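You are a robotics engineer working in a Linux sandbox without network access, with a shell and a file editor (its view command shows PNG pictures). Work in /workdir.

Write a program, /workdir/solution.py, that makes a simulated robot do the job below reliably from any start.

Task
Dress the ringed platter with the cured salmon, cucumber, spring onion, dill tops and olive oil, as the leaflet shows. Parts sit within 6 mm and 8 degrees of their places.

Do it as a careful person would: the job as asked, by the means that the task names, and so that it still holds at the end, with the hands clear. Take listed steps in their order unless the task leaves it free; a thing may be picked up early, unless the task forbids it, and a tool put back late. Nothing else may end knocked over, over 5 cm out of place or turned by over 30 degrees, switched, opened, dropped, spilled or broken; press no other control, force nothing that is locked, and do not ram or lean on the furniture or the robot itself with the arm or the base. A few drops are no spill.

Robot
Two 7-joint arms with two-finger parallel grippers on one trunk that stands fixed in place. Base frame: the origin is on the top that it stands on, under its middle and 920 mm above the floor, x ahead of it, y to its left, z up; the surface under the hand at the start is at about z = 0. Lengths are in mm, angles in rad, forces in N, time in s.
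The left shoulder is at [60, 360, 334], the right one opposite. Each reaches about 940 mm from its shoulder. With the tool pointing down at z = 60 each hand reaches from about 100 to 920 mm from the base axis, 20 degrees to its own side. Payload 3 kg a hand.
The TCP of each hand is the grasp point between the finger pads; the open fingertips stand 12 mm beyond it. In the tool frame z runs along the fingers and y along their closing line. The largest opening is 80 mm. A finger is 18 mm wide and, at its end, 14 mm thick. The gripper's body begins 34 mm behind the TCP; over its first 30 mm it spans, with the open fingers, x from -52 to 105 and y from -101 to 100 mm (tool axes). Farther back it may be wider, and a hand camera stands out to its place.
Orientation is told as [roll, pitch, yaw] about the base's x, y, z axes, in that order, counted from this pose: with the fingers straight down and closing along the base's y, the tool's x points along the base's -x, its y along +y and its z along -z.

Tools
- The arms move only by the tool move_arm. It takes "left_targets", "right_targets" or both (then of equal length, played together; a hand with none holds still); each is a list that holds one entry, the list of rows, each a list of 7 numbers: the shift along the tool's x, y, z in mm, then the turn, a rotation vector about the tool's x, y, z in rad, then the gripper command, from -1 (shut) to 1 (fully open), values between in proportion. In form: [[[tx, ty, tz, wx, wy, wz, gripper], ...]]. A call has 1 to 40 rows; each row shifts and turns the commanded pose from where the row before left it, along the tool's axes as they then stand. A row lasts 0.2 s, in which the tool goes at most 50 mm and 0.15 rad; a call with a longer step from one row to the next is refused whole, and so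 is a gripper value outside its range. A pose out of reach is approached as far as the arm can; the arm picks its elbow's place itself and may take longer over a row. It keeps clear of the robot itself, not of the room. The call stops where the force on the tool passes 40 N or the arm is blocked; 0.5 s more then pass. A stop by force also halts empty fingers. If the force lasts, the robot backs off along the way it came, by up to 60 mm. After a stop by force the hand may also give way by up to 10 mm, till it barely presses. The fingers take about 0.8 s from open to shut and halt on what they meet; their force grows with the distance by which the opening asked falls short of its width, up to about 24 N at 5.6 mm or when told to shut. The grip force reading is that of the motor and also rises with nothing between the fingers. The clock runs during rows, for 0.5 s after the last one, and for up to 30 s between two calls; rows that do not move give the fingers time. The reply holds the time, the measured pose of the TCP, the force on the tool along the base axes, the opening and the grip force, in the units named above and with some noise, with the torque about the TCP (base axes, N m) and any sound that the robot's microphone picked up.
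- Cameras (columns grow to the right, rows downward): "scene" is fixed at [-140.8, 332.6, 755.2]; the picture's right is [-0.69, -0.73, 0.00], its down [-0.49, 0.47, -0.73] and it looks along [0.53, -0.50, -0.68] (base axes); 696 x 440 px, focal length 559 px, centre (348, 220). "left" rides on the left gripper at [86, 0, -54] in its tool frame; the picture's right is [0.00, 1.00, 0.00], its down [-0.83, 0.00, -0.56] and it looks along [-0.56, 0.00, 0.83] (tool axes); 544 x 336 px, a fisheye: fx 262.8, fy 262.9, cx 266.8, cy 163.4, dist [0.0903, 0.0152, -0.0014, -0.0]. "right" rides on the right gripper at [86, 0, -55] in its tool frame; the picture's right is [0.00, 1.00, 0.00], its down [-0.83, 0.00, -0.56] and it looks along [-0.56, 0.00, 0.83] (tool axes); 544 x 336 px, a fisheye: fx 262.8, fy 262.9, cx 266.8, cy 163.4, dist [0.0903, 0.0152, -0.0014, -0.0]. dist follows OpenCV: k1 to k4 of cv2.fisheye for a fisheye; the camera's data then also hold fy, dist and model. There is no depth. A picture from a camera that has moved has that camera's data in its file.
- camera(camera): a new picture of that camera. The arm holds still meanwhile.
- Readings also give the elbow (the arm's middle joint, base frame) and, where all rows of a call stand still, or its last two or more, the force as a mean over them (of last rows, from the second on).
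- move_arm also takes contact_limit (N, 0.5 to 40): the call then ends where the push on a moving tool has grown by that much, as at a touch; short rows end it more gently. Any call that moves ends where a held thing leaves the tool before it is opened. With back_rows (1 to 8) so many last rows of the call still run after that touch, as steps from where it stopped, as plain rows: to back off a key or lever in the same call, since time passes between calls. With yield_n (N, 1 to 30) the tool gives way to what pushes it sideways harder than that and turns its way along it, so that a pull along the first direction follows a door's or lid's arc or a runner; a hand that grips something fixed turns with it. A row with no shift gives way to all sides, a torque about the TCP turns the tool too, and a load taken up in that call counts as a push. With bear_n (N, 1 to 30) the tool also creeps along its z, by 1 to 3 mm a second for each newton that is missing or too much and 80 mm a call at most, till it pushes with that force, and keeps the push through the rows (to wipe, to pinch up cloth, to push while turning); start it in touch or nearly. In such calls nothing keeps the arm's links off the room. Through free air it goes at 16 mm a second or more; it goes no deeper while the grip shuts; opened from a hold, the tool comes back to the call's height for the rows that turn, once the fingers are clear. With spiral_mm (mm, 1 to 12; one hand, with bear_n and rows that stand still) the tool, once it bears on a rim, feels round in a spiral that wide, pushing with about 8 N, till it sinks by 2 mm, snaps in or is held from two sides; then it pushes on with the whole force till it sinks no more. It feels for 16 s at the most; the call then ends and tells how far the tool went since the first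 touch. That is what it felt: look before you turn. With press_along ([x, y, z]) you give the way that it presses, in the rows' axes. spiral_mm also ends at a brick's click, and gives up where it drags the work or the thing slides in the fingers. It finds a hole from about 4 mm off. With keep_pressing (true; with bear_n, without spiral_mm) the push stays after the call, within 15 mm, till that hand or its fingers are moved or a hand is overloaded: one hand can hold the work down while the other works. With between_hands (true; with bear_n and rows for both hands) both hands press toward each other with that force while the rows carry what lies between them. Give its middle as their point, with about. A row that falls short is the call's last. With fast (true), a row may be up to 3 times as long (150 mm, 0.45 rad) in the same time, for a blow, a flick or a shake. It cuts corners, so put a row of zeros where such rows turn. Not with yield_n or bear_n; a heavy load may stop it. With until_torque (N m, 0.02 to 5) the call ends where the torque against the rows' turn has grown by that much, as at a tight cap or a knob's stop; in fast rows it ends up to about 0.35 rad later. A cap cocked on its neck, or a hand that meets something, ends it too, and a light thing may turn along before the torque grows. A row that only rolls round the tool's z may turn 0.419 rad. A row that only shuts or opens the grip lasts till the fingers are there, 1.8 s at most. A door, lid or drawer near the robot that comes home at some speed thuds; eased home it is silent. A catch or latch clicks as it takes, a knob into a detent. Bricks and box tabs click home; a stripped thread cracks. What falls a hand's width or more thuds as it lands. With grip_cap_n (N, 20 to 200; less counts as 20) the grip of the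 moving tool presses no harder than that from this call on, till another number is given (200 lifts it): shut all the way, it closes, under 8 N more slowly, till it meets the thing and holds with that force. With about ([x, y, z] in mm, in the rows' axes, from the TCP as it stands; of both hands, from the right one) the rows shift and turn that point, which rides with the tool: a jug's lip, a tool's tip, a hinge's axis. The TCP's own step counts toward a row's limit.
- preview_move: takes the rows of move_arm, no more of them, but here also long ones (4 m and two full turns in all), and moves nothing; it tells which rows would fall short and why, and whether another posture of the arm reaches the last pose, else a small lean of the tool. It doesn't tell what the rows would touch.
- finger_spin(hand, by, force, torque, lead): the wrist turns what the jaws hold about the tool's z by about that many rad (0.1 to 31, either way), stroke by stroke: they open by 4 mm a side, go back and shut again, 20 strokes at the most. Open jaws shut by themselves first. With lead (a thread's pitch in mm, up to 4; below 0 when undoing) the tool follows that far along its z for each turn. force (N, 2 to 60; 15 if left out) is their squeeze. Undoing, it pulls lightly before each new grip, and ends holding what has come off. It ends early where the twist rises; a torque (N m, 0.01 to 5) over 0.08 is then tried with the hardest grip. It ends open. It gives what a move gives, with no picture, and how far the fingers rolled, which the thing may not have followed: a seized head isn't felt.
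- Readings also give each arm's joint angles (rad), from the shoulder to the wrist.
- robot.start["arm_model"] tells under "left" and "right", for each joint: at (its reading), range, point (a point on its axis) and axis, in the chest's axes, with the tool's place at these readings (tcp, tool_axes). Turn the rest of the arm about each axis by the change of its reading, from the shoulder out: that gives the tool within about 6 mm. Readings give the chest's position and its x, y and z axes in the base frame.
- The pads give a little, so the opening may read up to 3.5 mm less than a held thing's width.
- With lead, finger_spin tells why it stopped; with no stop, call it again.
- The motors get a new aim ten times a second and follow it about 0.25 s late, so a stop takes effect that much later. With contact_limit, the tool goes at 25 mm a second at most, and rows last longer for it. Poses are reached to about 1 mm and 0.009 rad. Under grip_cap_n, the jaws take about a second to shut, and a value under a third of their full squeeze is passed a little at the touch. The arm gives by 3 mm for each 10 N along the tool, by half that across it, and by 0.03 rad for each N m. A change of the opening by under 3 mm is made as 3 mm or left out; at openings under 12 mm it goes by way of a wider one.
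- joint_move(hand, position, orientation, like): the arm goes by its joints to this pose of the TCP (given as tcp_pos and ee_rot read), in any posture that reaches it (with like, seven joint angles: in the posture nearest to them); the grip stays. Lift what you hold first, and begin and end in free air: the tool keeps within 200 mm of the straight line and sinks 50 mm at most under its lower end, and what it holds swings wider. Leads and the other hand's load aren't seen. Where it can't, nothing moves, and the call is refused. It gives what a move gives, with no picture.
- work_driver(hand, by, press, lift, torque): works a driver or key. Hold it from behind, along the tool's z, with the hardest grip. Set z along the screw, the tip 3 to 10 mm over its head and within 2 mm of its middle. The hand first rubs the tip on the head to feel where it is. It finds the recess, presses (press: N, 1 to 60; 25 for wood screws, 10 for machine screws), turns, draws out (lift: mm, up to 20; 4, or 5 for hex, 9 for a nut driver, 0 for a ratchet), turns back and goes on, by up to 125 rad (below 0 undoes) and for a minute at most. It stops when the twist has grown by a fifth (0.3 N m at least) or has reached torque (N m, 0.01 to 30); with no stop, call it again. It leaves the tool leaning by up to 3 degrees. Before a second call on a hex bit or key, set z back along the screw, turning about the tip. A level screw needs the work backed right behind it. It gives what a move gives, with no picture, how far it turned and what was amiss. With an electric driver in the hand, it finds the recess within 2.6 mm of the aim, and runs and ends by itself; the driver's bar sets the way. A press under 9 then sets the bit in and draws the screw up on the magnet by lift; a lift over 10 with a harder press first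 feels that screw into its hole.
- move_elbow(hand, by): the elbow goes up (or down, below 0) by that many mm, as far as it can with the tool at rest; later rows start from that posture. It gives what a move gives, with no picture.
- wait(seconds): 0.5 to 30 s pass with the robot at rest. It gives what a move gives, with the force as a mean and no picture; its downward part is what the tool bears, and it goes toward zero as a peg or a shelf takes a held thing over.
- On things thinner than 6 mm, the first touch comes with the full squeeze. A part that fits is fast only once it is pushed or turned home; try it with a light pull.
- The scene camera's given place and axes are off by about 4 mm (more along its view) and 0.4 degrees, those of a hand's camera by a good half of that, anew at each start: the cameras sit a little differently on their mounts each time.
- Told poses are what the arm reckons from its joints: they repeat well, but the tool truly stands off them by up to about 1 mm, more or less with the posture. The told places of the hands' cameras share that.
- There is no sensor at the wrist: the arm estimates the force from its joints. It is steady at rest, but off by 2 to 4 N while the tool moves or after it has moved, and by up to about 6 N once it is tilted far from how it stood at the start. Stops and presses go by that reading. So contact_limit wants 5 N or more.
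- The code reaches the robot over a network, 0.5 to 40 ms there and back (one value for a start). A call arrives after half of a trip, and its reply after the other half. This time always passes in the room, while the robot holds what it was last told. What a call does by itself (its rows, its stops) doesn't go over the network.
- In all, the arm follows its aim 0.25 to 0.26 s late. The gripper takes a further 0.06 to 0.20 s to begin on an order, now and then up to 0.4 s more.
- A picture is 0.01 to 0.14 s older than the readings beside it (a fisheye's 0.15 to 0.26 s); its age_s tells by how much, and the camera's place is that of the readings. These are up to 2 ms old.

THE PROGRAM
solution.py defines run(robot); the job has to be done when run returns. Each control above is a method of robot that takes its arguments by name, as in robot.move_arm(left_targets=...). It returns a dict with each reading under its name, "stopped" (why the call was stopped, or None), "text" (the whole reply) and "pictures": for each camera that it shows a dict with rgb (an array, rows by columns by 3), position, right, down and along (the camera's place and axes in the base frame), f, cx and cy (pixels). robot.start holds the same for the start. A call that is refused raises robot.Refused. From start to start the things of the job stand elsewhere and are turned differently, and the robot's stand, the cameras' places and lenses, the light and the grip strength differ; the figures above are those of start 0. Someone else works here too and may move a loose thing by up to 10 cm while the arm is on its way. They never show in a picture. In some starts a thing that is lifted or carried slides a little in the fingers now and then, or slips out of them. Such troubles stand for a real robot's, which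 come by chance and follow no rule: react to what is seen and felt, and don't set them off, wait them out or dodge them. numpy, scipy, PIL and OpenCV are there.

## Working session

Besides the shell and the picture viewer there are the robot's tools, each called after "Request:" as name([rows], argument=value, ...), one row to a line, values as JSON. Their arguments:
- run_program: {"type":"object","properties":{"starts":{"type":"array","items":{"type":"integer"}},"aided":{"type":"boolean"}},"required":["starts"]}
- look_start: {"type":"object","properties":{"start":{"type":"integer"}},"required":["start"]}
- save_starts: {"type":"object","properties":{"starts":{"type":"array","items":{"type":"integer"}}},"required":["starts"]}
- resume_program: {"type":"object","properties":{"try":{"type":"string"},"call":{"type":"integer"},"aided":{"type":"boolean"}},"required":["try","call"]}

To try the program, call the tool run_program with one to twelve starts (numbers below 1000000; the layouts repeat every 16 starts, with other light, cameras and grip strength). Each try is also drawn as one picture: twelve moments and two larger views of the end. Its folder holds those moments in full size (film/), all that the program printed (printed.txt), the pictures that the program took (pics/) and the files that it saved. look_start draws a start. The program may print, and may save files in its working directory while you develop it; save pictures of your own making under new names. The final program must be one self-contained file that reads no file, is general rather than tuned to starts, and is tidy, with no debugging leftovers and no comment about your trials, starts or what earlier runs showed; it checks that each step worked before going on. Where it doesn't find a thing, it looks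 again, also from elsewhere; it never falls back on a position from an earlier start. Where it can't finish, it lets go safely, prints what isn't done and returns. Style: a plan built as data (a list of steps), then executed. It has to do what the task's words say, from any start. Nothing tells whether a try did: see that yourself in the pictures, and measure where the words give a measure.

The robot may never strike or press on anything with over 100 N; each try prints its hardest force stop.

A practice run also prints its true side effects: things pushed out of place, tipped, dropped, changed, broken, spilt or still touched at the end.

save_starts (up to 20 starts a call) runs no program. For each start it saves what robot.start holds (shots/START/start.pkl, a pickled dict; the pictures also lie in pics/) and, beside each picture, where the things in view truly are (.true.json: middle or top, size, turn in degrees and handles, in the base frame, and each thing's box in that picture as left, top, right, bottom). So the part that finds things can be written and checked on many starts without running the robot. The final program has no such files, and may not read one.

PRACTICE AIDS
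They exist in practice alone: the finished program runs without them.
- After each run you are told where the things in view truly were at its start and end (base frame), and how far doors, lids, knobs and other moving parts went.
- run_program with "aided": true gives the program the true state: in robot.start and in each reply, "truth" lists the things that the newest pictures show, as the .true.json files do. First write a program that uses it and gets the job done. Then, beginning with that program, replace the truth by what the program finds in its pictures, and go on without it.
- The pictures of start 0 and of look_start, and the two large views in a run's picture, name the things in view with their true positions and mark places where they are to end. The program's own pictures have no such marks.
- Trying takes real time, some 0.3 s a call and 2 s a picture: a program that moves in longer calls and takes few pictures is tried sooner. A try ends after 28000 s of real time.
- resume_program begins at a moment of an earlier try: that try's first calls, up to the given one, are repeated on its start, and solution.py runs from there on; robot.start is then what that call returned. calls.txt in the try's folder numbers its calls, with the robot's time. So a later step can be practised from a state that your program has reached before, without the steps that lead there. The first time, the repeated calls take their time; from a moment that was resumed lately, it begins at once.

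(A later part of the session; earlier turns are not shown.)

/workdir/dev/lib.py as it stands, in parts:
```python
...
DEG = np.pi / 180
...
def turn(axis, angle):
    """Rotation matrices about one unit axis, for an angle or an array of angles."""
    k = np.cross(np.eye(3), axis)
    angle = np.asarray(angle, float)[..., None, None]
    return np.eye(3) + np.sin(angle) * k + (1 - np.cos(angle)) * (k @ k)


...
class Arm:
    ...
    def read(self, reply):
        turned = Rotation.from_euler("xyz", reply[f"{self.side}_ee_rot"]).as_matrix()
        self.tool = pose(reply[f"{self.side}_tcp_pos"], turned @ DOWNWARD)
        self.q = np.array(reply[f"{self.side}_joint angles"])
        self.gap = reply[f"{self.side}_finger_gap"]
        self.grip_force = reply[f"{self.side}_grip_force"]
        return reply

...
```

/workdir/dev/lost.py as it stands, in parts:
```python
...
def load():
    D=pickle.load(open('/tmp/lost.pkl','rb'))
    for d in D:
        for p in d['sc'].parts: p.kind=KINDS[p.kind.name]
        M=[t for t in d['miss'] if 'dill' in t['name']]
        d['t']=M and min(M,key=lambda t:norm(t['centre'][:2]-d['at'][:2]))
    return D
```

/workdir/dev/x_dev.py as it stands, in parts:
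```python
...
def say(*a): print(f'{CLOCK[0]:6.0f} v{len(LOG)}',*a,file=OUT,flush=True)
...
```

View /workdir/runs/071_start260/film/11_785s.png

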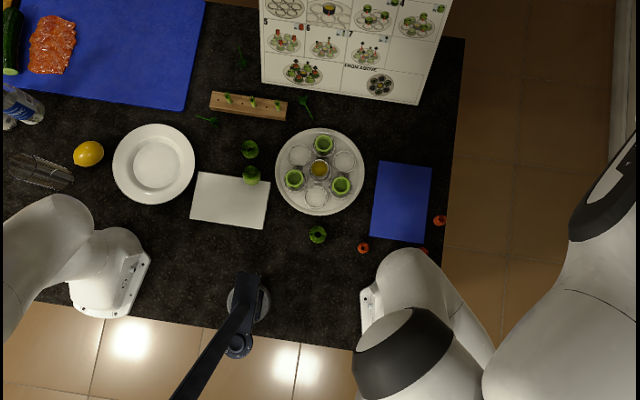

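```bash
cd /workdir/dev; ls; cat mk.sh; cat x_dev.py; cat x_cup.py
```

```text
base.py
c.sh
cam.py
d.sh
data.py
e.py
ed.py
fake.py
heads.pkl
hulls.npy
ins.py
k.sh
kin0.py
kin1.py
lib.py
lost.py
m.npy
mk.sh
mont.py
old_trace.py
pd.py
planted.pkl
reg.pkl
reg2.pkl
reg3.pkl
rl.py
s.py
s41.py
s42.py
s43.py
s44.py
s5.py
s6.py
s7.py
s8.py
show.py
sim.py
sq.pkl
src
src_067
src_069
t1.py
t10.py
t101.py
t102.py
t103.py
t104.py
t105.py
t106.py
t107.py
t108.py
t109.py
t11.py
t110.py
t111.py
t112.py
t113.py
t114.py
t115.py
t116.py
t117.py
t118.py
t119.py
t12.py
t120.py
t121.py
t122.py
t123.py
t124.py
t125.py
t126.py
t127.py
t128.py
t129.py
t13.py
t130.py
t131.py
t132.py
t133.py
t14.py
t15.py
t16.py
t17.py
t18.py
t19.py
t2.py
t20.py
t21.py
t22.py
t23.py
t24.py
t25.py
t26.py
t27.py
t28.py
t29.py
t3.py
t30.py
t31.py
t32.py
t33.py
t34.py
t35.py
t36.py
t37.py
t38.py
t39.py
t4.py
t40.py
t41.py
t42.py
t43.py
t44.py
t45.py
t46.py
t47.py
t48.py
t5.py
t50.py
t51.py
t52.py
t53.py
t54.py
t55.py
t56.py
t57.py
t58.py
t59.py
t6.py
t60.py
t61.py
t62.py
t63.py
t64.py
t65.py
t66.py
t67.py
t68.py
t69.py
t7.py
t70.py
t71.py
t72.py
t73.py
t74.py
t75.py
t76.py
t77.py
t78.py
t79.py
t8.py
t80.py
t80b.py
t81.py
t82.py
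t83.py
t84.py
t85.py
t86.py
t87.py
t88.py
t89.py
t9.py
t90.py
t91.py
t92.py
t93.py
t94.py
t95.py
t96.py
t97.py
tmpl.pkl
topmap.py
ver.py
x.sh
x_back.py
x_cal.py
x_cal2.py
x_collect.py
x_cup.py
x_dev.py
x_dill.py
x_exp.py
x_push.py
#!/bin/bash
# usage: mk.sh out file...   joins the source parts
out=$1; shift
python3 - "$out" "$@" <<'P'
import sys
open(sys.argv[1],'w').write('\n\n'.join(open(f).read().rstrip('\n')+'\n' for f in sys.argv[2:]))
P
# ---- development wrapper
import pickle,time,sys,copy,traceback
np.set_printoptions(precision=1,suppress=True,linewidth=200)
LOG=[];TR=[[]];CLOCK=[0];OUT=open('dev.txt','w')
def say(*a): print(f'{CLOCK[0]:6.0f} v{len(LOG)}',*a,file=OUT,flush=True)
def pp(p): return f'{p.kind.name[-4:]} {p.middle} t{p.tilt/DEG:.0f}' if p else 'None'
def near(p):
    T=[t for t in TR[0] if t['name'][-4:]==p.kind.name[-4:]]
    if not T: return ''
    t=min(T,key=lambda t:norm(p.middle-t['centre']));return f"| err {p.middle-t['centre']} T{t['tilt']}"
def ang(a,b): return round((np.degrees(np.arctan2(a[1],a[0])-np.arctan2(b[1],b[0]))+180)%360-180)
def raw(p): return p and (p.kind.name,p.foot,p.axis,p.step and PLAN.index(p.step))
def hook(cls,name,after=None,before=None):
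    f=getattr(cls,name) if cls else globals()[name]
    def g(*a,**k):
        b=before and before(*a,**k)
        try: r=f(*a,**k)
        except Setback as e: say('  setback in',name,e);raise
        after and after(r,*a,**k);return r
    setattr(cls,name,g) if cls else globals().__setitem__(name,g)
_run=run;_print=print;SEEN=[]
def print(*a,**k):
    if k: return _print(*a,**k)
    say('PRINT',*a);SEEN.append(a)
    if len(SEEN)<4 or 'views' in a: _print(*a)
def run(robot):
    t0=time.time();C=[]
    for n in ('camera','move_arm','joint_move','wait'):
        def w(f=getattr(robot,n),n=n,**k):
            d=f(**k);CLOCK[0]=d.get('time',CLOCK[0])
            if n=='camera': TR[0]=d.get('truth') or []
            if d.get('stopped'): say('  STOP',n,d['stopped'][11:75])
            return d
        setattr(robot,n,w)
    hook(Cook,'__init__',lambda r,s,*a:C.append(s))
    def view(r,s,picture,lens,tool,gap,bodies):
        arm=[a for a in C[0].arms if a.lens is lens][0];sc=C[0].scene
        tag=[f.name for f in traceback.extract_stack() if f.name not in('g','view','look','look_at','<listcomp>')][-3:]
        LOG.append(dict(picture=dict(picture,rgb=cv2.imencode('.png',picture['rgb'])[1]),tool=tool,gap=gap,bodies=bodies.astype(np.float32),tag=tag,side=arm.side,truth=TR[0],time=CLOCK[0],
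            parts=[raw(p) for p in sc.parts],arms={a.side:dict(tool=a.tool,q=a.q,gap=a.gap,load=raw(a.load),opening=a.opening) for a in C[0].arms},step=STEP[0]))
    STEP=[None];hook(View,'__init__',view)
    def st(s,step): STEP[0]=PLAN.index(step);s.is_done(step) or say('==',describe(step))
    hook(Cook,'attempt',before=st)
    hook(Lookout,'sweep',lambda r,s,*a:say('sweep',len(s.scene.parts),[pp(p) for p in s.scene.loose_parts()]))
    hook(Lookout,'inspect',lambda r,s,p:say('inspect',pp(r),r and near(r),'n',len(s.scene.parts)))
    hook(Lookout,'search_round',lambda r,s,p:say('search',p,len(s.scene.parts),pp(s.scene.parts[-1])))
    def desc(g,arms,p,seat):
        t=g.approach.tool;l=p.moved(inverse(t));h=carried(inverse(p.frame),t[None,:3,3])[0]
        say(f"plan {g.arm.side} {type(g.goal).__name__}{getattr(g.goal,'standing','')} cost {g.cost:.1f} lean {angle_between(t[:3,2],-UP)/DEG*np.sign(t[2,0]):.0f} axis {np.degrees(np.arctan2(l.axis[0],-l.axis[2])):.0f} h {h[2]:.0f} off {norm(h[:2]):.0f} w {g.holds.pinch.width}")
    hook(Cook,'choose_grasp',desc)
    hook(Arm,'set_gap',lambda r,s,*a:traceback.extract_stack()[-3].name=='squeeze' and (s.grip_force>.5 or s.asked_gap<33) and say('squeeze ask %.1f gap'%s.asked_gap,s.gap,'F',s.grip_force))
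    hook(Arm,'move',lambda r,s,t,*a,**k:r>.8 and say('move short',(s.tool-t)[:3,3],'F',s.grip_force))
    hook(Arm,'travel');hook(Arm,'travel_to_any');hook(Cook,'take');hook(Cook,'deliver')
    def ft(r,guess,views,scene,doubt,but=()):
        who=traceback.extract_stack()[-3].name
        if who in('grip','measure_seated','measure_load'): say(' fit',who,'moved',r[0].middle-guess.middle,'%.0f deg a%.2f'%(angle_between(r[0].axis,guess.axis)/DEG,r[1]),pp(r[0]),near(r[0]))
    hook(None,'fit',ft)
    def state(arm,p=None):
        if p is None: robot.camera(camera=arm.other.side);p=arm.load.moved(arm.tool)
        T=[t for t in TR[0] if norm((np.array(t['centre'])-p.middle)[:2])<20];b=unit(p.belly*[1,1,0]);F=np.array([b,np.cross(UP,b)])
        d=[t for t in T if 'dill' in t['name']];s=[t for t in T if 'salmon' in t['name']]
        o=min((C[0].place(q) for q in PLAN[1:]),key=lambda q:norm((q-p.middle)[:2]))
        return ' '.join(f"{t['name'][0]} T{t['tilt']} {F@(t['centre']-o)} z{t['centre'][2]:.0f}" for t in d+s)
    hook(None,'measure_planted',lambda r,p,roll,vs:say('after',state(None,p).replace(' s T',' m%.1f s T'%(p.tilt/DEG if r else -1)) if TR[0] else 'm%.1f'%(p.tilt/DEG if r else -1),'ring',[i for i in (0,2,4) if norm(C[0].place(PLAN[13+i//2])-roll.foot)<20],'off',min((p.middle-C[0].place(q) for q in PLAN[13:]),key=norm),'roll',min((roll.foot-C[0].place(q) for q in PLAN[13:]),key=norm)[:2],'yaw',ang(bushy_side(p),[1,0]),'dir',ang(p.axis,bushy_side(p)),'spin',[ang(heading(t['yaw']*DEG),bushy_side(p)) for t in TR[0] if 'dill' in t['name'] and norm(p.middle-t['centre'])<25]))
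    hook(None,'plan_regrip',lambda g,arms,p:desc(g,arms,p,None))
    hook(Cook,'lower',lambda r,s,arm,t:arm.load.kind is DILL and TR[0] and say('lowered',state(arm)))
    def lg(s,arm,way):
        l=arm.load
        if l.kind is DILL:
            if l.moved(arm.tool).tilt<.3 and TR[0]: say('before',state(arm))
            T=[t for t in TR[0] if 'dill' in t['name'] and norm(t['centre']-l.moved(arm.tool).middle)<40];sd=np.degrees(np.arctan2(arm.tool[1,0],arm.tool[0,0]));b=l.moved(arm.tool).belly
            say(f"release {arm.side} side {sd:.0f} gap {arm.gap} stem y {l.at(58)[1]:.1f} belly {(np.degrees(np.arctan2(b[1],b[0]))-sd+180)%360-180:.0f} spin",T and round((T[0]['yaw']-sd+180)%360-180))
    hook(Cook,'let_go',before=lg)
    hook(None,'is_gone',lambda r,p,*a:r and say('GONE',pp(p),traceback.extract_stack()[-3].name))
    EXTRA(locals())
    try: _run(robot)
    except Exception: say(traceback.format_exc());print(traceback.format_exc()[-600:])
    finally:
        sc=dict(vars(C[0].scene));sc['parts']=[raw(p) for p in sc['parts']]
        pickle.dump((LOG[:70],sc,{a.side:(a.lens.correction,a.lens.white) for a in C[0].arms}),open('log.pkl','wb'));[pickle.dump(LOG[i:i+70],open(f'log_{i:03d}.pkl','wb')) for i in range(70,len(LOG),70)];print(len(LOG),'views',round(time.time()-t0),'s');OUT.close()
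def EXTRA(env): pass
def EXTRA(env):
    del PLAN[4:];rb=env['robot']
    for c in ('scene','left','right'): rb.start['pictures'][c]=rb.camera(camera=c)['pictures'][c]
```

```bash
cd /workdir/dev; cat src/85_cook.py
```

```text
# ---------------------------------------------------------------- dressing the platter

# A part of this kind goes on that ring (None: the middle one), into that part, at that height.
Step = namedtuple("Step", "kind ring into level")
CUP_RINGS, CURL_RINGS = (0, 2, 4), (1, 3, 5)
CUP_FLOOR = PLATTER_FLOOR + 9.0
PLAN = [
    Step(OIL, None, None, PLATTER_FLOOR),
    *(Step(CUP, ring, None, PLATTER_FLOOR) for ring in CUP_RINGS),
    *(Step(CURL, ring, None, PLATTER_FLOOR) for ring in CURL_RINGS),
    *(Step(SALMON, ring, CUP, CUP_FLOOR) for ring in CUP_RINGS),
    *(Step(ONION, ring, CURL, PLATTER_FLOOR) for ring in CURL_RINGS),
    *(Step(DILL, ring, SALMON, CUP_FLOOR) for ring in CUP_RINGS),
]
ATTEMPTS, RAISINGS = 9, 4
HOVER = 7.0   # how far above its receiver a part waits to be lined up
PLACE_TOLERANCE, TILT_TOLERANCE = 5.5, 7 * DEG  # those asked for, less the error of measuring
# A dill top that is let go in the middle of its hole falls askew, so its stem is laid along the
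# hole's wall on its bushy side. Roll and cup are set off the other way to make up for that.
DILL_OFFSET = 4.0
SET_OFF = {CUP: 1.2, SALMON: 4.0}
DILL_PLAY = 2.4     # how far the stem can stand off the middle of the hole
LOW_HOVER = 2.0     # how far above the floor a roll or a dill top is moved aside
SHOWING_SPOTS = [(150, 0, 150), (150, 60, 160), (100, 30, 200), (60, 90, 200)]  # from the platter
SAFE_GRIP = 1.2     # the least grip force with which a dill top is carried over the platter
GENTLE_STEP = 3.05  # the least step by which the fingers open


def describe(step):
    ring = "the middle ring" if step.ring is None else f"ring {step.ring + 1}"
    return f"the {step.kind.name} on {ring}"


class Cook:
    """Carries out the steps of a plan."""

    def __init__(self, robot, plan):
        self.scene = Scene()
        self.arms = right, left = [Arm(robot, side, self.scene) for side in ("right", "left")]
        right.other, left.other = left, right
        self.lookout = Lookout(self.arms, self.scene)
        self.attempts = dict.fromkeys(plan, 0)

    def carry_out(self):
        self.lookout.survey()
        while due := self.due_steps():
            self.attempt(due[0])
            if not self.due_steps():
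                self.straighten_dill()
                self.lookout.look_over_platter()

    def due_steps(self):
        return [step for step, attempts in self.attempts.items()
                if attempts < ATTEMPTS and not self.is_done(step)
                and (step.into is None or self.receiver(step))]

    def is_done(self, step):
        return any(part.step == step for part in self.scene.parts)

    def shortcomings(self):
        return [step for step in self.attempts if not any(
            part.step == step and self.fulfils(part, step) for part in self.scene.parts)]

    def receiver(self, step):
        return next((part for part in self.scene.parts
                     if part.step and part.step[:2] == (step.into, step.ring)), None)

    def place(self, step):
        """Where the leaflet wants the foot of the step's part."""
        offset = 0 if step.ring is None else RING_CIRCLE * heading(step.ring * np.pi / 3)
        return carried(self.scene.platter, (offset + step.level * UP)[None])[0]

    def aim(self, step):
        return self.place(step) + SET_OFF.get(step.kind, 0) * self.scene.platter[:3, 0]

    def seat(self, step):
        """Where the foot has to go to enter its receiver."""
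        receiver = self.receiver(step)
        if receiver is None:
            return Seat(self.aim(step), RING_TOP - step.level)
        top = receiver.at(receiver.kind.height)
        foot = np.r_[top[:2], step.level]
        belly = unit(self.place(step) - foot - self.scene.platter[:3, 0])
        return Seat(foot, top[2] - step.level, belly if step.kind is DILL else None)

    def fulfils(self, part, step):
        off = part.middle - self.place(step) - part.kind.height / 2 * UP
        return norm(off[:2]) < PLACE_TOLERANCE and off[2] < 3 and part.tilt < TILT_TOLERANCE

    def occupant(self, step):
        """The loose part that stands in the step's place, freshly measured, or None."""
        for part in self.scene.loose_parts(step.kind):
            if (norm(part.foot - self.place(step)) < 15
                    and measure_seated(part, self.lookout.views_round(part.middle), self.scene)):
                return part
        return None

    def can_seat(self, arm, step):
        return (arm.load.kind is step.kind
                and find_delivery(arm, arm.q, arm.load, arm.opening, self.seat(step)) is not None)

    def attempt(self, step):
        self.attempts[step] += 1
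        if any(arm.load and not self.can_seat(arm, step) for arm in self.arms):
            self.empty_hands()
        try:
            holder = next((arm for arm in self.arms if arm.load), None) or self.fetch(step)
            if holder:
                self.deliver(holder, step)
        except Setback as setback:
            print(f"{describe(step)}: {setback}")
            self.notice_losses(step)
            if self.attempts[step] % 3 == 0:
                self.empty_hands()

    def fetch(self, step):
        """Get a part for the step into a hand that can seat it, and return that arm.

        Returns None if a part turns out to sit in the step's place already.
        """
        if step.kind is DILL:
            self.lookout.measure_from_above(self.receiver(step))
        seat = self.seat(step)
        near = seat.foot
        for _ in range(4):
            part = self.occupant(step) or self.lookout.find(step.kind, near)
            if self.fulfils(part, step):
                part.step = step
                return None
            part.failures += 1
            grasp = self.choose_grasp(part, seat)
            self.take(part, grasp)
            if grasp.goal is seat:
                return grasp.arm
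            near = self.put_down(grasp.arm, grasp.goal).middle
        raise Setback("it does not come to lie handy")

    def choose_grasp(self, part, seat):
        """The best grasp; with narrower margins only for a part that has had its other chances."""
        for cramped in (False, True)[:1 + (part.failures > 2)]:
            self.scene.cramped = cramped
            if grasp := plan_grasp(self.arms, part, seat):
                return grasp
        raise Setback(f"no hand can take the {part.kind.name} where it is")

    def grip(self, part, grasp):
        """Close the fingers on the part. Returns the free tool pose from which they came."""
        arm, scene, name = grasp.arm, self.scene, part.kind.name
        arm.take_the_floor()
        arm.travel(grasp.approach.posture)
        view, top = arm.look(), arm.tool
        seen, agreement = fit(part, [view], scene, LEVEL, [part])
        shift = (seen.middle - part.middle) * (agreement > FAIR_AGREEMENT)
        if part.kind.slender:  # one view tells its place only across the line of sight
            across = unit(np.cross(part.axis, view.eye - part.middle) * [1, 1, 0])
            shift = across * (shift @ across)
        if is_gone(part, [view], scene) or norm(shift) > 5:
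            raise Setback(f"the {name} is not where it was")
        target = shifted(grasp.approach.tool, shift)
        try:
            arm.set_gap(grasp.holds.opening)
            arm.move(shifted(target, unit(grasp.approach.way) * (part.kind.radius + 15)))
            if arm.move(target) > 2:
                raise Setback(f"the fingers met something on their way to the {name}")
            arm.squeeze(grasp.holds)
        except Setback:
            arm.move(top)
            raise
        part.foot = part.foot + shift
        return top

    def take(self, part, grasp):
        arm = grasp.arm
        arm.shunned.append(grasp.approach.tool)  # unless it works out
        top = self.grip(part, grasp)
        arm.load, arm.opening = centred(part.moved(inverse(arm.tool))), grasp.holds.opening
        self.scene.parts.remove(part)
        arm.move(top)
        arm.check_grip()
        arm.shunned.pop()

    def bring(self, arm, goal):
        """Carry the load to the free point above the goal."""
        delivery = find_delivery(arm, arm.q, arm.load, arm.opening, goal)
        if delivery is None:
            raise Setback(f"the {arm.side} hand cannot set its part down as it holds it")
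        arm.take_the_floor()
        arm.travel(delivery.posture)
        arm.check_grip()
        return delivery

    def release(self, arm, way, gently):
        while gently and arm.asked_gap < arm.opening - 2 * GENTLE_STEP:
            arm.set_gap(arm.asked_gap + GENTLE_STEP)
            arm.rest()
        arm.set_gap(arm.opening)
        arm.move(shifted(arm.tool, way))
        arm.set_gap(80)

    def let_go(self, arm, way):
        """Open the fingers, draw back, and enter the part in the scene."""
        part, arm.load = arm.load.moved(arm.tool), None
        self.scene.parts.append(part)
        self.release(arm, way, gently=part.kind is DILL)
        return part

    def put_down(self, arm, goal):
        delivery = self.bring(arm, goal)
        arm.move(delivery.tool)
        return self.let_go(arm, delivery.way)

    def deliver(self, arm, step):
        """Seat the load, with the other hand's camera helping, and check the result."""
        seat, watchers = self.seat(step), []
        if step.kind is DILL:
            if not self.show_load(arm) or arm.grip_force < SAFE_GRIP and self.attempts[step] < 3:
                self.empty_hands()
                raise Setback("it did not sit well in the fingers")
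            arm.load.belly = belly_in_hand(arm.load, arm.gap)
        delivery = self.bring(arm, seat)
        try:
            if step.kind is DILL:
                self.plant(arm, step, delivery.tool)
            else:
                watchers = self.post_watcher(arm, delivery, seat.foot + (seat.depth + 10) * UP)
                self.insert(arm, step, delivery.tool, watchers)
        except Setback:
            if not arm.has_grip():
                arm.set_gap(arm.opening)
            arm.move(shifted(delivery.tool, delivery.way))
            raise
        if not self.verify(self.let_go(arm, delivery.way), step, watchers):
            raise Setback("it does not sit in its place")

    def show_load(self, arm):
        """Hold the load up beyond the platter, and measure it with both cameras at right angles."""
        spots = self.scene.platter[:3, 3] + SHOWING_SPOTS
        own_side = np.sign(arm.chain.shoulder[1])
        tools = np.concatenate([Seat(spot, 0).tools(arm, arm.load)[0] for spot in spots])
        costs = 12 * angle_between(tools[:, :3, 0] * [1, 1, 0], heading(own_side * 40 * DEG)) ** 2
        arm.take_the_floor()
        arm.travel_to_any(tools, costs + np.linspace(0, 6, len(tools)))
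        arm.check_grip()
        across = arm.tool[:3, 1] * -np.sign(own_side * arm.tool[1, 1])
        arm.other.go_to_see(arm.load.moved(arm.tool).at(20), 190, 88 * DEG, (), [across])
        return self.measure_load(arm, [arm.look(), arm.other.look()])

    def post_watcher(self, arm, delivery, point):
        """Aim the other hand's camera at the point, from its own side. Returns who can see it."""
        watcher, watchers = arm.other, [arm]
        side = unit((watcher.chain.shoulder - point) * [1, 1, 0])
        across = arm.tool[:3, 1] * np.sign(arm.tool[:3, 1] @ side)
        near_by = (watcher.tool[:3, 3] - point) * [1, 1, 0]
        arm.claimed = arm.chain.follow(arm.q[None], -delivery.way, 2)[0][0]
        for distance, slant, toward in ((240, 60, side + 0.7 * across), (280, 45, side),
                                        (380, 50, near_by)):
            with suppress(Setback):
                watcher.go_to_see(point, distance, slant * DEG, (), [toward])
                watchers.append(watcher)
                break
        arm.claimed = []
        return watchers

    def insert(self, arm, step, planned, watchers):
        """Line the load up just above its receiver, and lower it in."""
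        height = (self.seat(step).depth + HOVER) * UP
        for _ in range(4):
            arm.check_grip()
            views = self.lookout.platter_views(watchers)
            self.measure_load(arm, views)
            target = self.line_up(arm, step, planned, views)
            correction = norm((shifted(target, height) - arm.tool)[:3, 3])
            arm.move(shifted(target, height))
            if correction < 2.5:
                break
        if step.kind is ONION:
            foot = arm.load.foot
            arm.move(shifted(target, height - 2 * HOVER * UP))
            self.measure_load(arm, self.lookout.platter_views(watchers))
            if norm(arm.load.foot - foot) > 5:
                raise Setback("it has missed the hole")
        if step.kind is SALMON:
            self.lower(arm, shifted(target, LOW_HOVER * UP))
            target = shifted(target, self.aim(step) - self.seat(step).foot)
            arm.move(shifted(target, LOW_HOVER * UP))
        self.lower(arm, target)

    def plant(self, arm, step, planned):
        """Lower a dill top into its roll by stages, as long as it stays put in the fingers."""
        seat = self.seat(step)
        for height in (2 * HOVER, HOVER / 2):
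            target = self.line_up(arm, step, planned, [arm.look()])
            arm.move(shifted(target, (seat.depth + height) * UP))
        for height in (seat.depth - HOVER, LOW_HOVER):
            arm.check_unshifted()
            self.lower(arm, shifted(target, height * UP))
        self.stand_against_wall(arm, target, step, bushy_side(arm.load.moved(target)))
        arm.check_grip()

    def lower(self, arm, target):
        short = arm.move(target)
        arm.check_grip()
        if short > 2.5:
            raise Setback(f"it stopped {short:.0f} mm above its seat")

    def stand_against_wall(self, arm, centred_tool, step, side):
        """Slide a dill top's foot to the wall of its hole, plant it, and let the head follow.

        If that would leave it far from its place, its stem first draws the roll along.
        """
        foot = self.seat(step).foot
        miss = self.place(step) - foot - DILL_OFFSET * side
        if norm(miss) > 3:
            centred_tool, foot = shifted(centred_tool, miss), foot + miss
            arm.move(shifted(centred_tool, DILL_PLAY * unit(miss) + LOW_HOVER * UP))
        foot_first = pose(foot + DILL_OFFSET * side, turn(unit(np.cross(side, UP)), DEG))
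        target = foot_first @ pose(-foot) @ centred_tool
        for shift in (LOW_HOVER * UP, -1.5 * UP, side - 1.5 * UP):
            arm.move(shifted(target, shift))

    def line_up(self, arm, step, planned, views):
        """The tool pose near `planned` that seats the load, if the views show its receiver."""
        receiver = self.receiver(step)
        with_load = replace(self.scene, parts=self.scene.parts + [arm.load.moved(arm.tool)])
        if receiver and is_gone(receiver, views, with_load):
            receiver.step = None
            raise Setback(f"the {receiver.kind.name} is not where it was")
        rotation = swing(planned[:3, :3] @ arm.load.axis, UP) @ planned[:3, :3]
        foot = self.seat(step).foot + 0.7 * UP
        target = pose(foot - rotation @ arm.load.foot, rotation)
        change = inverse(planned) @ target
        if (norm(change[:3, 3]) > 15 or norm(rotation_vector(change[:3, :3])) > 14 * DEG
                or not arm.fits_at(target)):
            raise Setback("it has shifted in the fingers")
        return target

    def measure_load(self, arm, views):
        """Bring up to date how the part sits in the fingers, and tell whether it was seen there.

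        It may have slid, swung between the pads, or slewed toward one of them.
        """
        tool, guess = arm.tool, arm.load.moved(arm.tool)
        precise = guess.kind.slender and len(views) > 1
        held, agreement = found = fit(guess, views, self.scene, HELD if precise else SLID)
        if agreement < 0.3 or not precise and norm(held.middle - guess.middle) < 2.5:
            held = guess
        if agreement < (0.6 if precise else 0.3):
            closing = np.eye(3)[1]
            slews = np.array([-25, 0, 25] if guess.kind is DILL else [0]) * DEG
            turns = (turn(closing, np.arange(-60, 61, 15) * DEG)[:, None]
                     @ turn(unit(np.cross(closing, arm.load.axis)), slews)).reshape(-1, 3, 3)
            frames, doubt, needed = tool @ pose(rotation=turns), ROUGH, 0.6
            if guess.kind is OIL:  # it hangs level, and can only have slid down
                frames, doubt, needed = [shifted(tool, -12 * UP)], SLID, 0.35
            fits = [fit(arm.load.moved(frame), views, self.scene, doubt) for frame in frames]
            counts = [agreeing_edges(part, share, views, self.scene) * (share > needed)
                      for part, share in fits]
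            if max(counts) > agreeing_edges(*found, views, self.scene) + 35:
                held, agreement = fits[np.argmax(counts)]
        arm.load = held.moved(inverse(tool))
        return agreement > 0.45

    def verify(self, part, step, watchers=()):
        """Count the step as done if the part is seen to sit in its place, at once or close by.

        A dill top only has to be in its roll; it is straightened at the end.
        """
        def sits(views):
            return measure_seated(part, views, self.scene) and self.fulfils(part, step)

        receiver = self.receiver(step)
        if step.kind is DILL:
            close_views = self.lookout.views_of_planted(receiver)
            measure_seated(receiver, close_views, self.scene)
            part.step = step if measure_planted(part, receiver, close_views) else None
        elif (watchers and sits(self.lookout.platter_views(watchers))
              or sits(close_views := self.lookout.views_round(part.middle))):
            part.step = step
        elif receiver:
            measure_seated(receiver, close_views, self.scene)
        return self.is_done(step)

    def straighten_dill(self):
        """Raise the dill tops that lean or stand aside. Handling one can shake the others."""
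        def planted():
            return [part for part in self.scene.parts
                    if part.kind is DILL and part.step and self.receiver(part.step)]

        unchecked = planted()
        while unchecked:
            dill = unchecked.pop()
            if not self.verify(dill, dill.step) or self.fulfils(dill, dill.step):
                continue
            dill.failures += 1
            if dill.failures <= RAISINGS:
                with suppress(Setback):
                    self.stand_up(dill)
                unchecked = sorted(planted(), key=lambda part: part is dill)

    def stand_up(self, dill):
        """Take a dill top by its head and plant it anew, without drawing it out."""
        arm, approach, holds, _, _ = plan_regrip(self.arms, dill)
        arm.take_the_floor()
        arm.travel(approach.posture)
        tool, arm.opening = approach.tool, holds.opening
        raising = pose(self.seat(dill.step).foot, swing(dill.axis, UP)) @ pose(-dill.foot)
        arm.set_gap(holds.opening)
        with suppress(Setback):
            if arm.move(tool) < 2:
                arm.squeeze(holds)
                self.stand_against_wall(arm, raising @ tool, dill.step, bushy_side(dill))
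        self.release(arm, approach.way, gently=True)

    def notice_losses(self, step):
        """Look for any part that has left the fingers, and for the platter if it has moved."""
        if self.lookout.platter_lost:
            self.lookout.find_platter_again()
        for arm in self.arms:
            if arm.load and not arm.has_grip():
                fallen, arm.load = arm.load.moved(arm.tool), None
                arm.set_gap(80)
                with suppress(Setback):
                    if not self.has_fallen_into_place(fallen, step):
                        self.lookout.search_round(fallen.middle)

    def has_fallen_into_place(self, fallen, step):
        part = replace(fallen, foot=self.seat(step).foot, axis=UP)
        self.scene.parts.append(part)
        with suppress(Setback):
            self.verify(part, step)
        if part.step is None:
            self.scene.parts.remove(part)
        return self.is_done(step)

    def empty_hands(self):
        """Set down what the hands hold: on a free spot, or else right where they are."""
        for arm in self.arms:
            for standing in (True, False):
                if arm.load and not (standing and arm.load.kind.slender):
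                    with suppress(Setback):
                        self.put_down(arm, Stopover(free_spots(arm, arm.load), standing))
            if arm.load:
                way = arm.headroom() * UP
                arm.move(shifted(arm.tool, -way))
                self.let_go(arm, way)

    def step_back(self):
        self.empty_hands()
        for arm in self.arms:
            with suppress(Setback):
                arm.take_the_floor()


def run(robot):
    cook = Cook(robot, PLAN)
    try:
        cook.carry_out()
    except Setback as setback:
        print(f"Stopping: {setback}")
    cook.step_back()
    for step in cook.shortcomings():
        print("May not sit true:" if cook.is_done(step) else "Not done:", describe(step))
```

```bash
cd /workdir/dev; grep -n "def belly_in_hand" -A22 src/*.py | cut -d- -f3- ; grep -n "def bushy_side" -A6 src/*.py | cut -d- -f3-; cat s5.py; cat k.sh
```

```text
src/54_detect.py:280:def belly_in_hand(load, gap):
    """The way to a held dill top's belly, which has not always lain underneath."""
    felt = np.array([gap, load.at(58)[1], load.axis[1] / DEG])
    bearing = DILL_HOLDS[min(DILL_HOLDS, key=lambda hold: norm((felt - hold) / (0.7, 0.5, 6)))]
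    if bearing is None:
        return load.belly
    return turn(load.axis, bearing * DEG) @ unit(np.cross(np.eye(3)[1], load.axis))


def bushy_side(dill):
    return unit(TO_BUSHY_SIDE @ dill.belly * [1, 1, 0])


def measure(part, views, scene):
    """Bring a part of the scene up to date, and tell whether the views bear it out."""
    views = best_views(views, part.middle)
    found, agreement = fit(part, views, scene, CLOSE, [part])
    if agreement < FAIR_AGREEMENT:
        return False
    found = settled(found, views, scene, [part])
    part.foot, part.axis = found.foot, found.axis
    return True

src/54_detect.py:289:def bushy_side(dill):
    return unit(TO_BUSHY_SIDE @ dill.belly * [1, 1, 0])


def measure(part, views, scene):
    """Bring a part of the scene up to date, and tell whether the views bear it out."""
    views = best_views(views, part.middle)
"compact event string of the dill steps"
import re,glob,sys
for f in sorted(glob.glob(f'/workdir/runs/{sys.argv[1]}*/dev.txt')):
    on=False;out=[];last=None;sq=''
    for l in open(f):
        l=re.sub(r' +',' ',l).replace('[ ','[').replace(' ]',']');v=l.split()[1] if len(l.split())>1 else ''
        if ' == ' in l:
            on='dill' in l
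            if on and l[-2]!=last: out.append('\n  #'+l[-2]);last=l[-2]
            if not on and last: out.append('\n  #'+l.split('== the')[1].strip())
        if not on: continue
        if m:=re.search(r'squeeze ask (\S+) gap (\S+) F (\S+)',l): sq=f'{float(m[2]):.0f}/{float(m[3]):.0f}';continue
        if sq: out.append(sq);sq=''
        if m:=re.search(r'plan (\w)\w+ (\w{4})\w* cost \S+ lean (\S+) axis (\S+) h (\S+)',l): out.append(f"{v}:{'S' if m[2]=='Seat' else 'o'}{m[3]},{m[4]}")
        if 'setback in nudge' in l: out.append('<'+l.split('nudge')[1][:26]+'>')
        if 'FORCED' in l: out.append('F')
        if m:=re.search(r'PRINT.*?: (.*)',l): out.append('<'+next((k for k in ('slipped','shifted','not sit','nothing','stopped','no hand','left the','not where','met some','cannot set','to be seen') if k in m[1]),m[1][:30])+'>')
        if m:=re.search(r'after (.*)',l): out.append('=>'+re.sub(r'\[.*?\] z\d+','',m[1].split(' s T')[0]).replace('d T','T').replace('  ',' '))
    print(f.split('/')[-2],' '.join(out).replace(' <not sit>','!'))
#!/bin/bash
# k.sh run kindword [exclude]: the log of the steps with that word
awk -v w="$2" '/ == /{on=index($0,w)} on' /workdir/runs/$1/dev.txt | grep -v -E "setback in|fit take|changed by as|the force on the tool changed|sweep|move short \[[- ]*[01]\.[0-9 ][- ]*[01]\.[0-9 ][- ]*[01]\.[0-9 ]?\]|${3:-zzzz}" | sed -E 's/ +/ /g; s/^ ?[0-9]+ //; s/\[ /[/g; s/fit measure_load moved/ML/; s/fit measure_seated moved/MS/; s/\] \[[-0-9. ]*\]$/]/; s/(T[0-9]+) \[.*/\1/; s/PRINT the [a-z ]* on /P /; s/ n 1[0-9]$//' | python3 -c "
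import sys,re
last=''
for l in sys.stdin:
    l=l.rstrip();m=re.search(r'squeeze ask (\S+) gap (\S+) F (\S+)',l)
    if m: print(' '+'/'.join(m.groups()),end='');continue
    if ' ML ' in l and l.split()[:2]==last.split()[:2]: continue
    print('\n'+l[:120],end='');last=l
print()"
```

```bash
cd /workdir/dev; cat > x_wrong.py <<'E'
def EXTRA(env):
    f=belly_in_hand;rng=np.random.default_rng(int(abs(env['robot'].start['left_tcp_pos'][0])*10))
    def g(load,gap):
        b=f(load,gap)
        if env['STEP'][0]==14:
            a=rng.choice([-120,120,180,-75,75]);say('FORCED',a);return turn(load.axis,a*DEG)@b
        return b
    globals()['belly_in_hand']=g
E
./mk.sh lib.py src/*.py; ./mk.sh ../solution.py src/*.py x_dev.py x_wrong.py; python3 -c "import ast;ast.parse(open('../solution.py').read())"; time OMP_NUM_THREADS=1 timeout 500 python3 sim.py 22 2>&1 | tail -8
```

```text
the dill top on ring 1: it did not sit well in the fingers()
the dill top on ring 1: it did not sit well in the fingers()
the dill top on ring 3: it did not sit well in the fingers()
the dill top on ring 3: it did not sit well in the fingers()
the dill top on ring 5: it did not sit well in the fingers()
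the dill top on ring 5: it did not sit well in the fingers()
355/60/70 355/60/110 298/60/60 355/60/100 298/60/120 298/60/60 298/60/120 269/60/78 326/60/50 298/60/50 298/60/120 355/60/60 298/60/120
4s9 2s12 4s11 2s11 2s9 2s9 2s9 10s10 7s10 3s9 2s9 5s11 2s10 7s22 2s13 3s17 2s16 2s13 2s13 way 270
real	1m5.378s
user	1m3.737s
sys	0m1.616s
```

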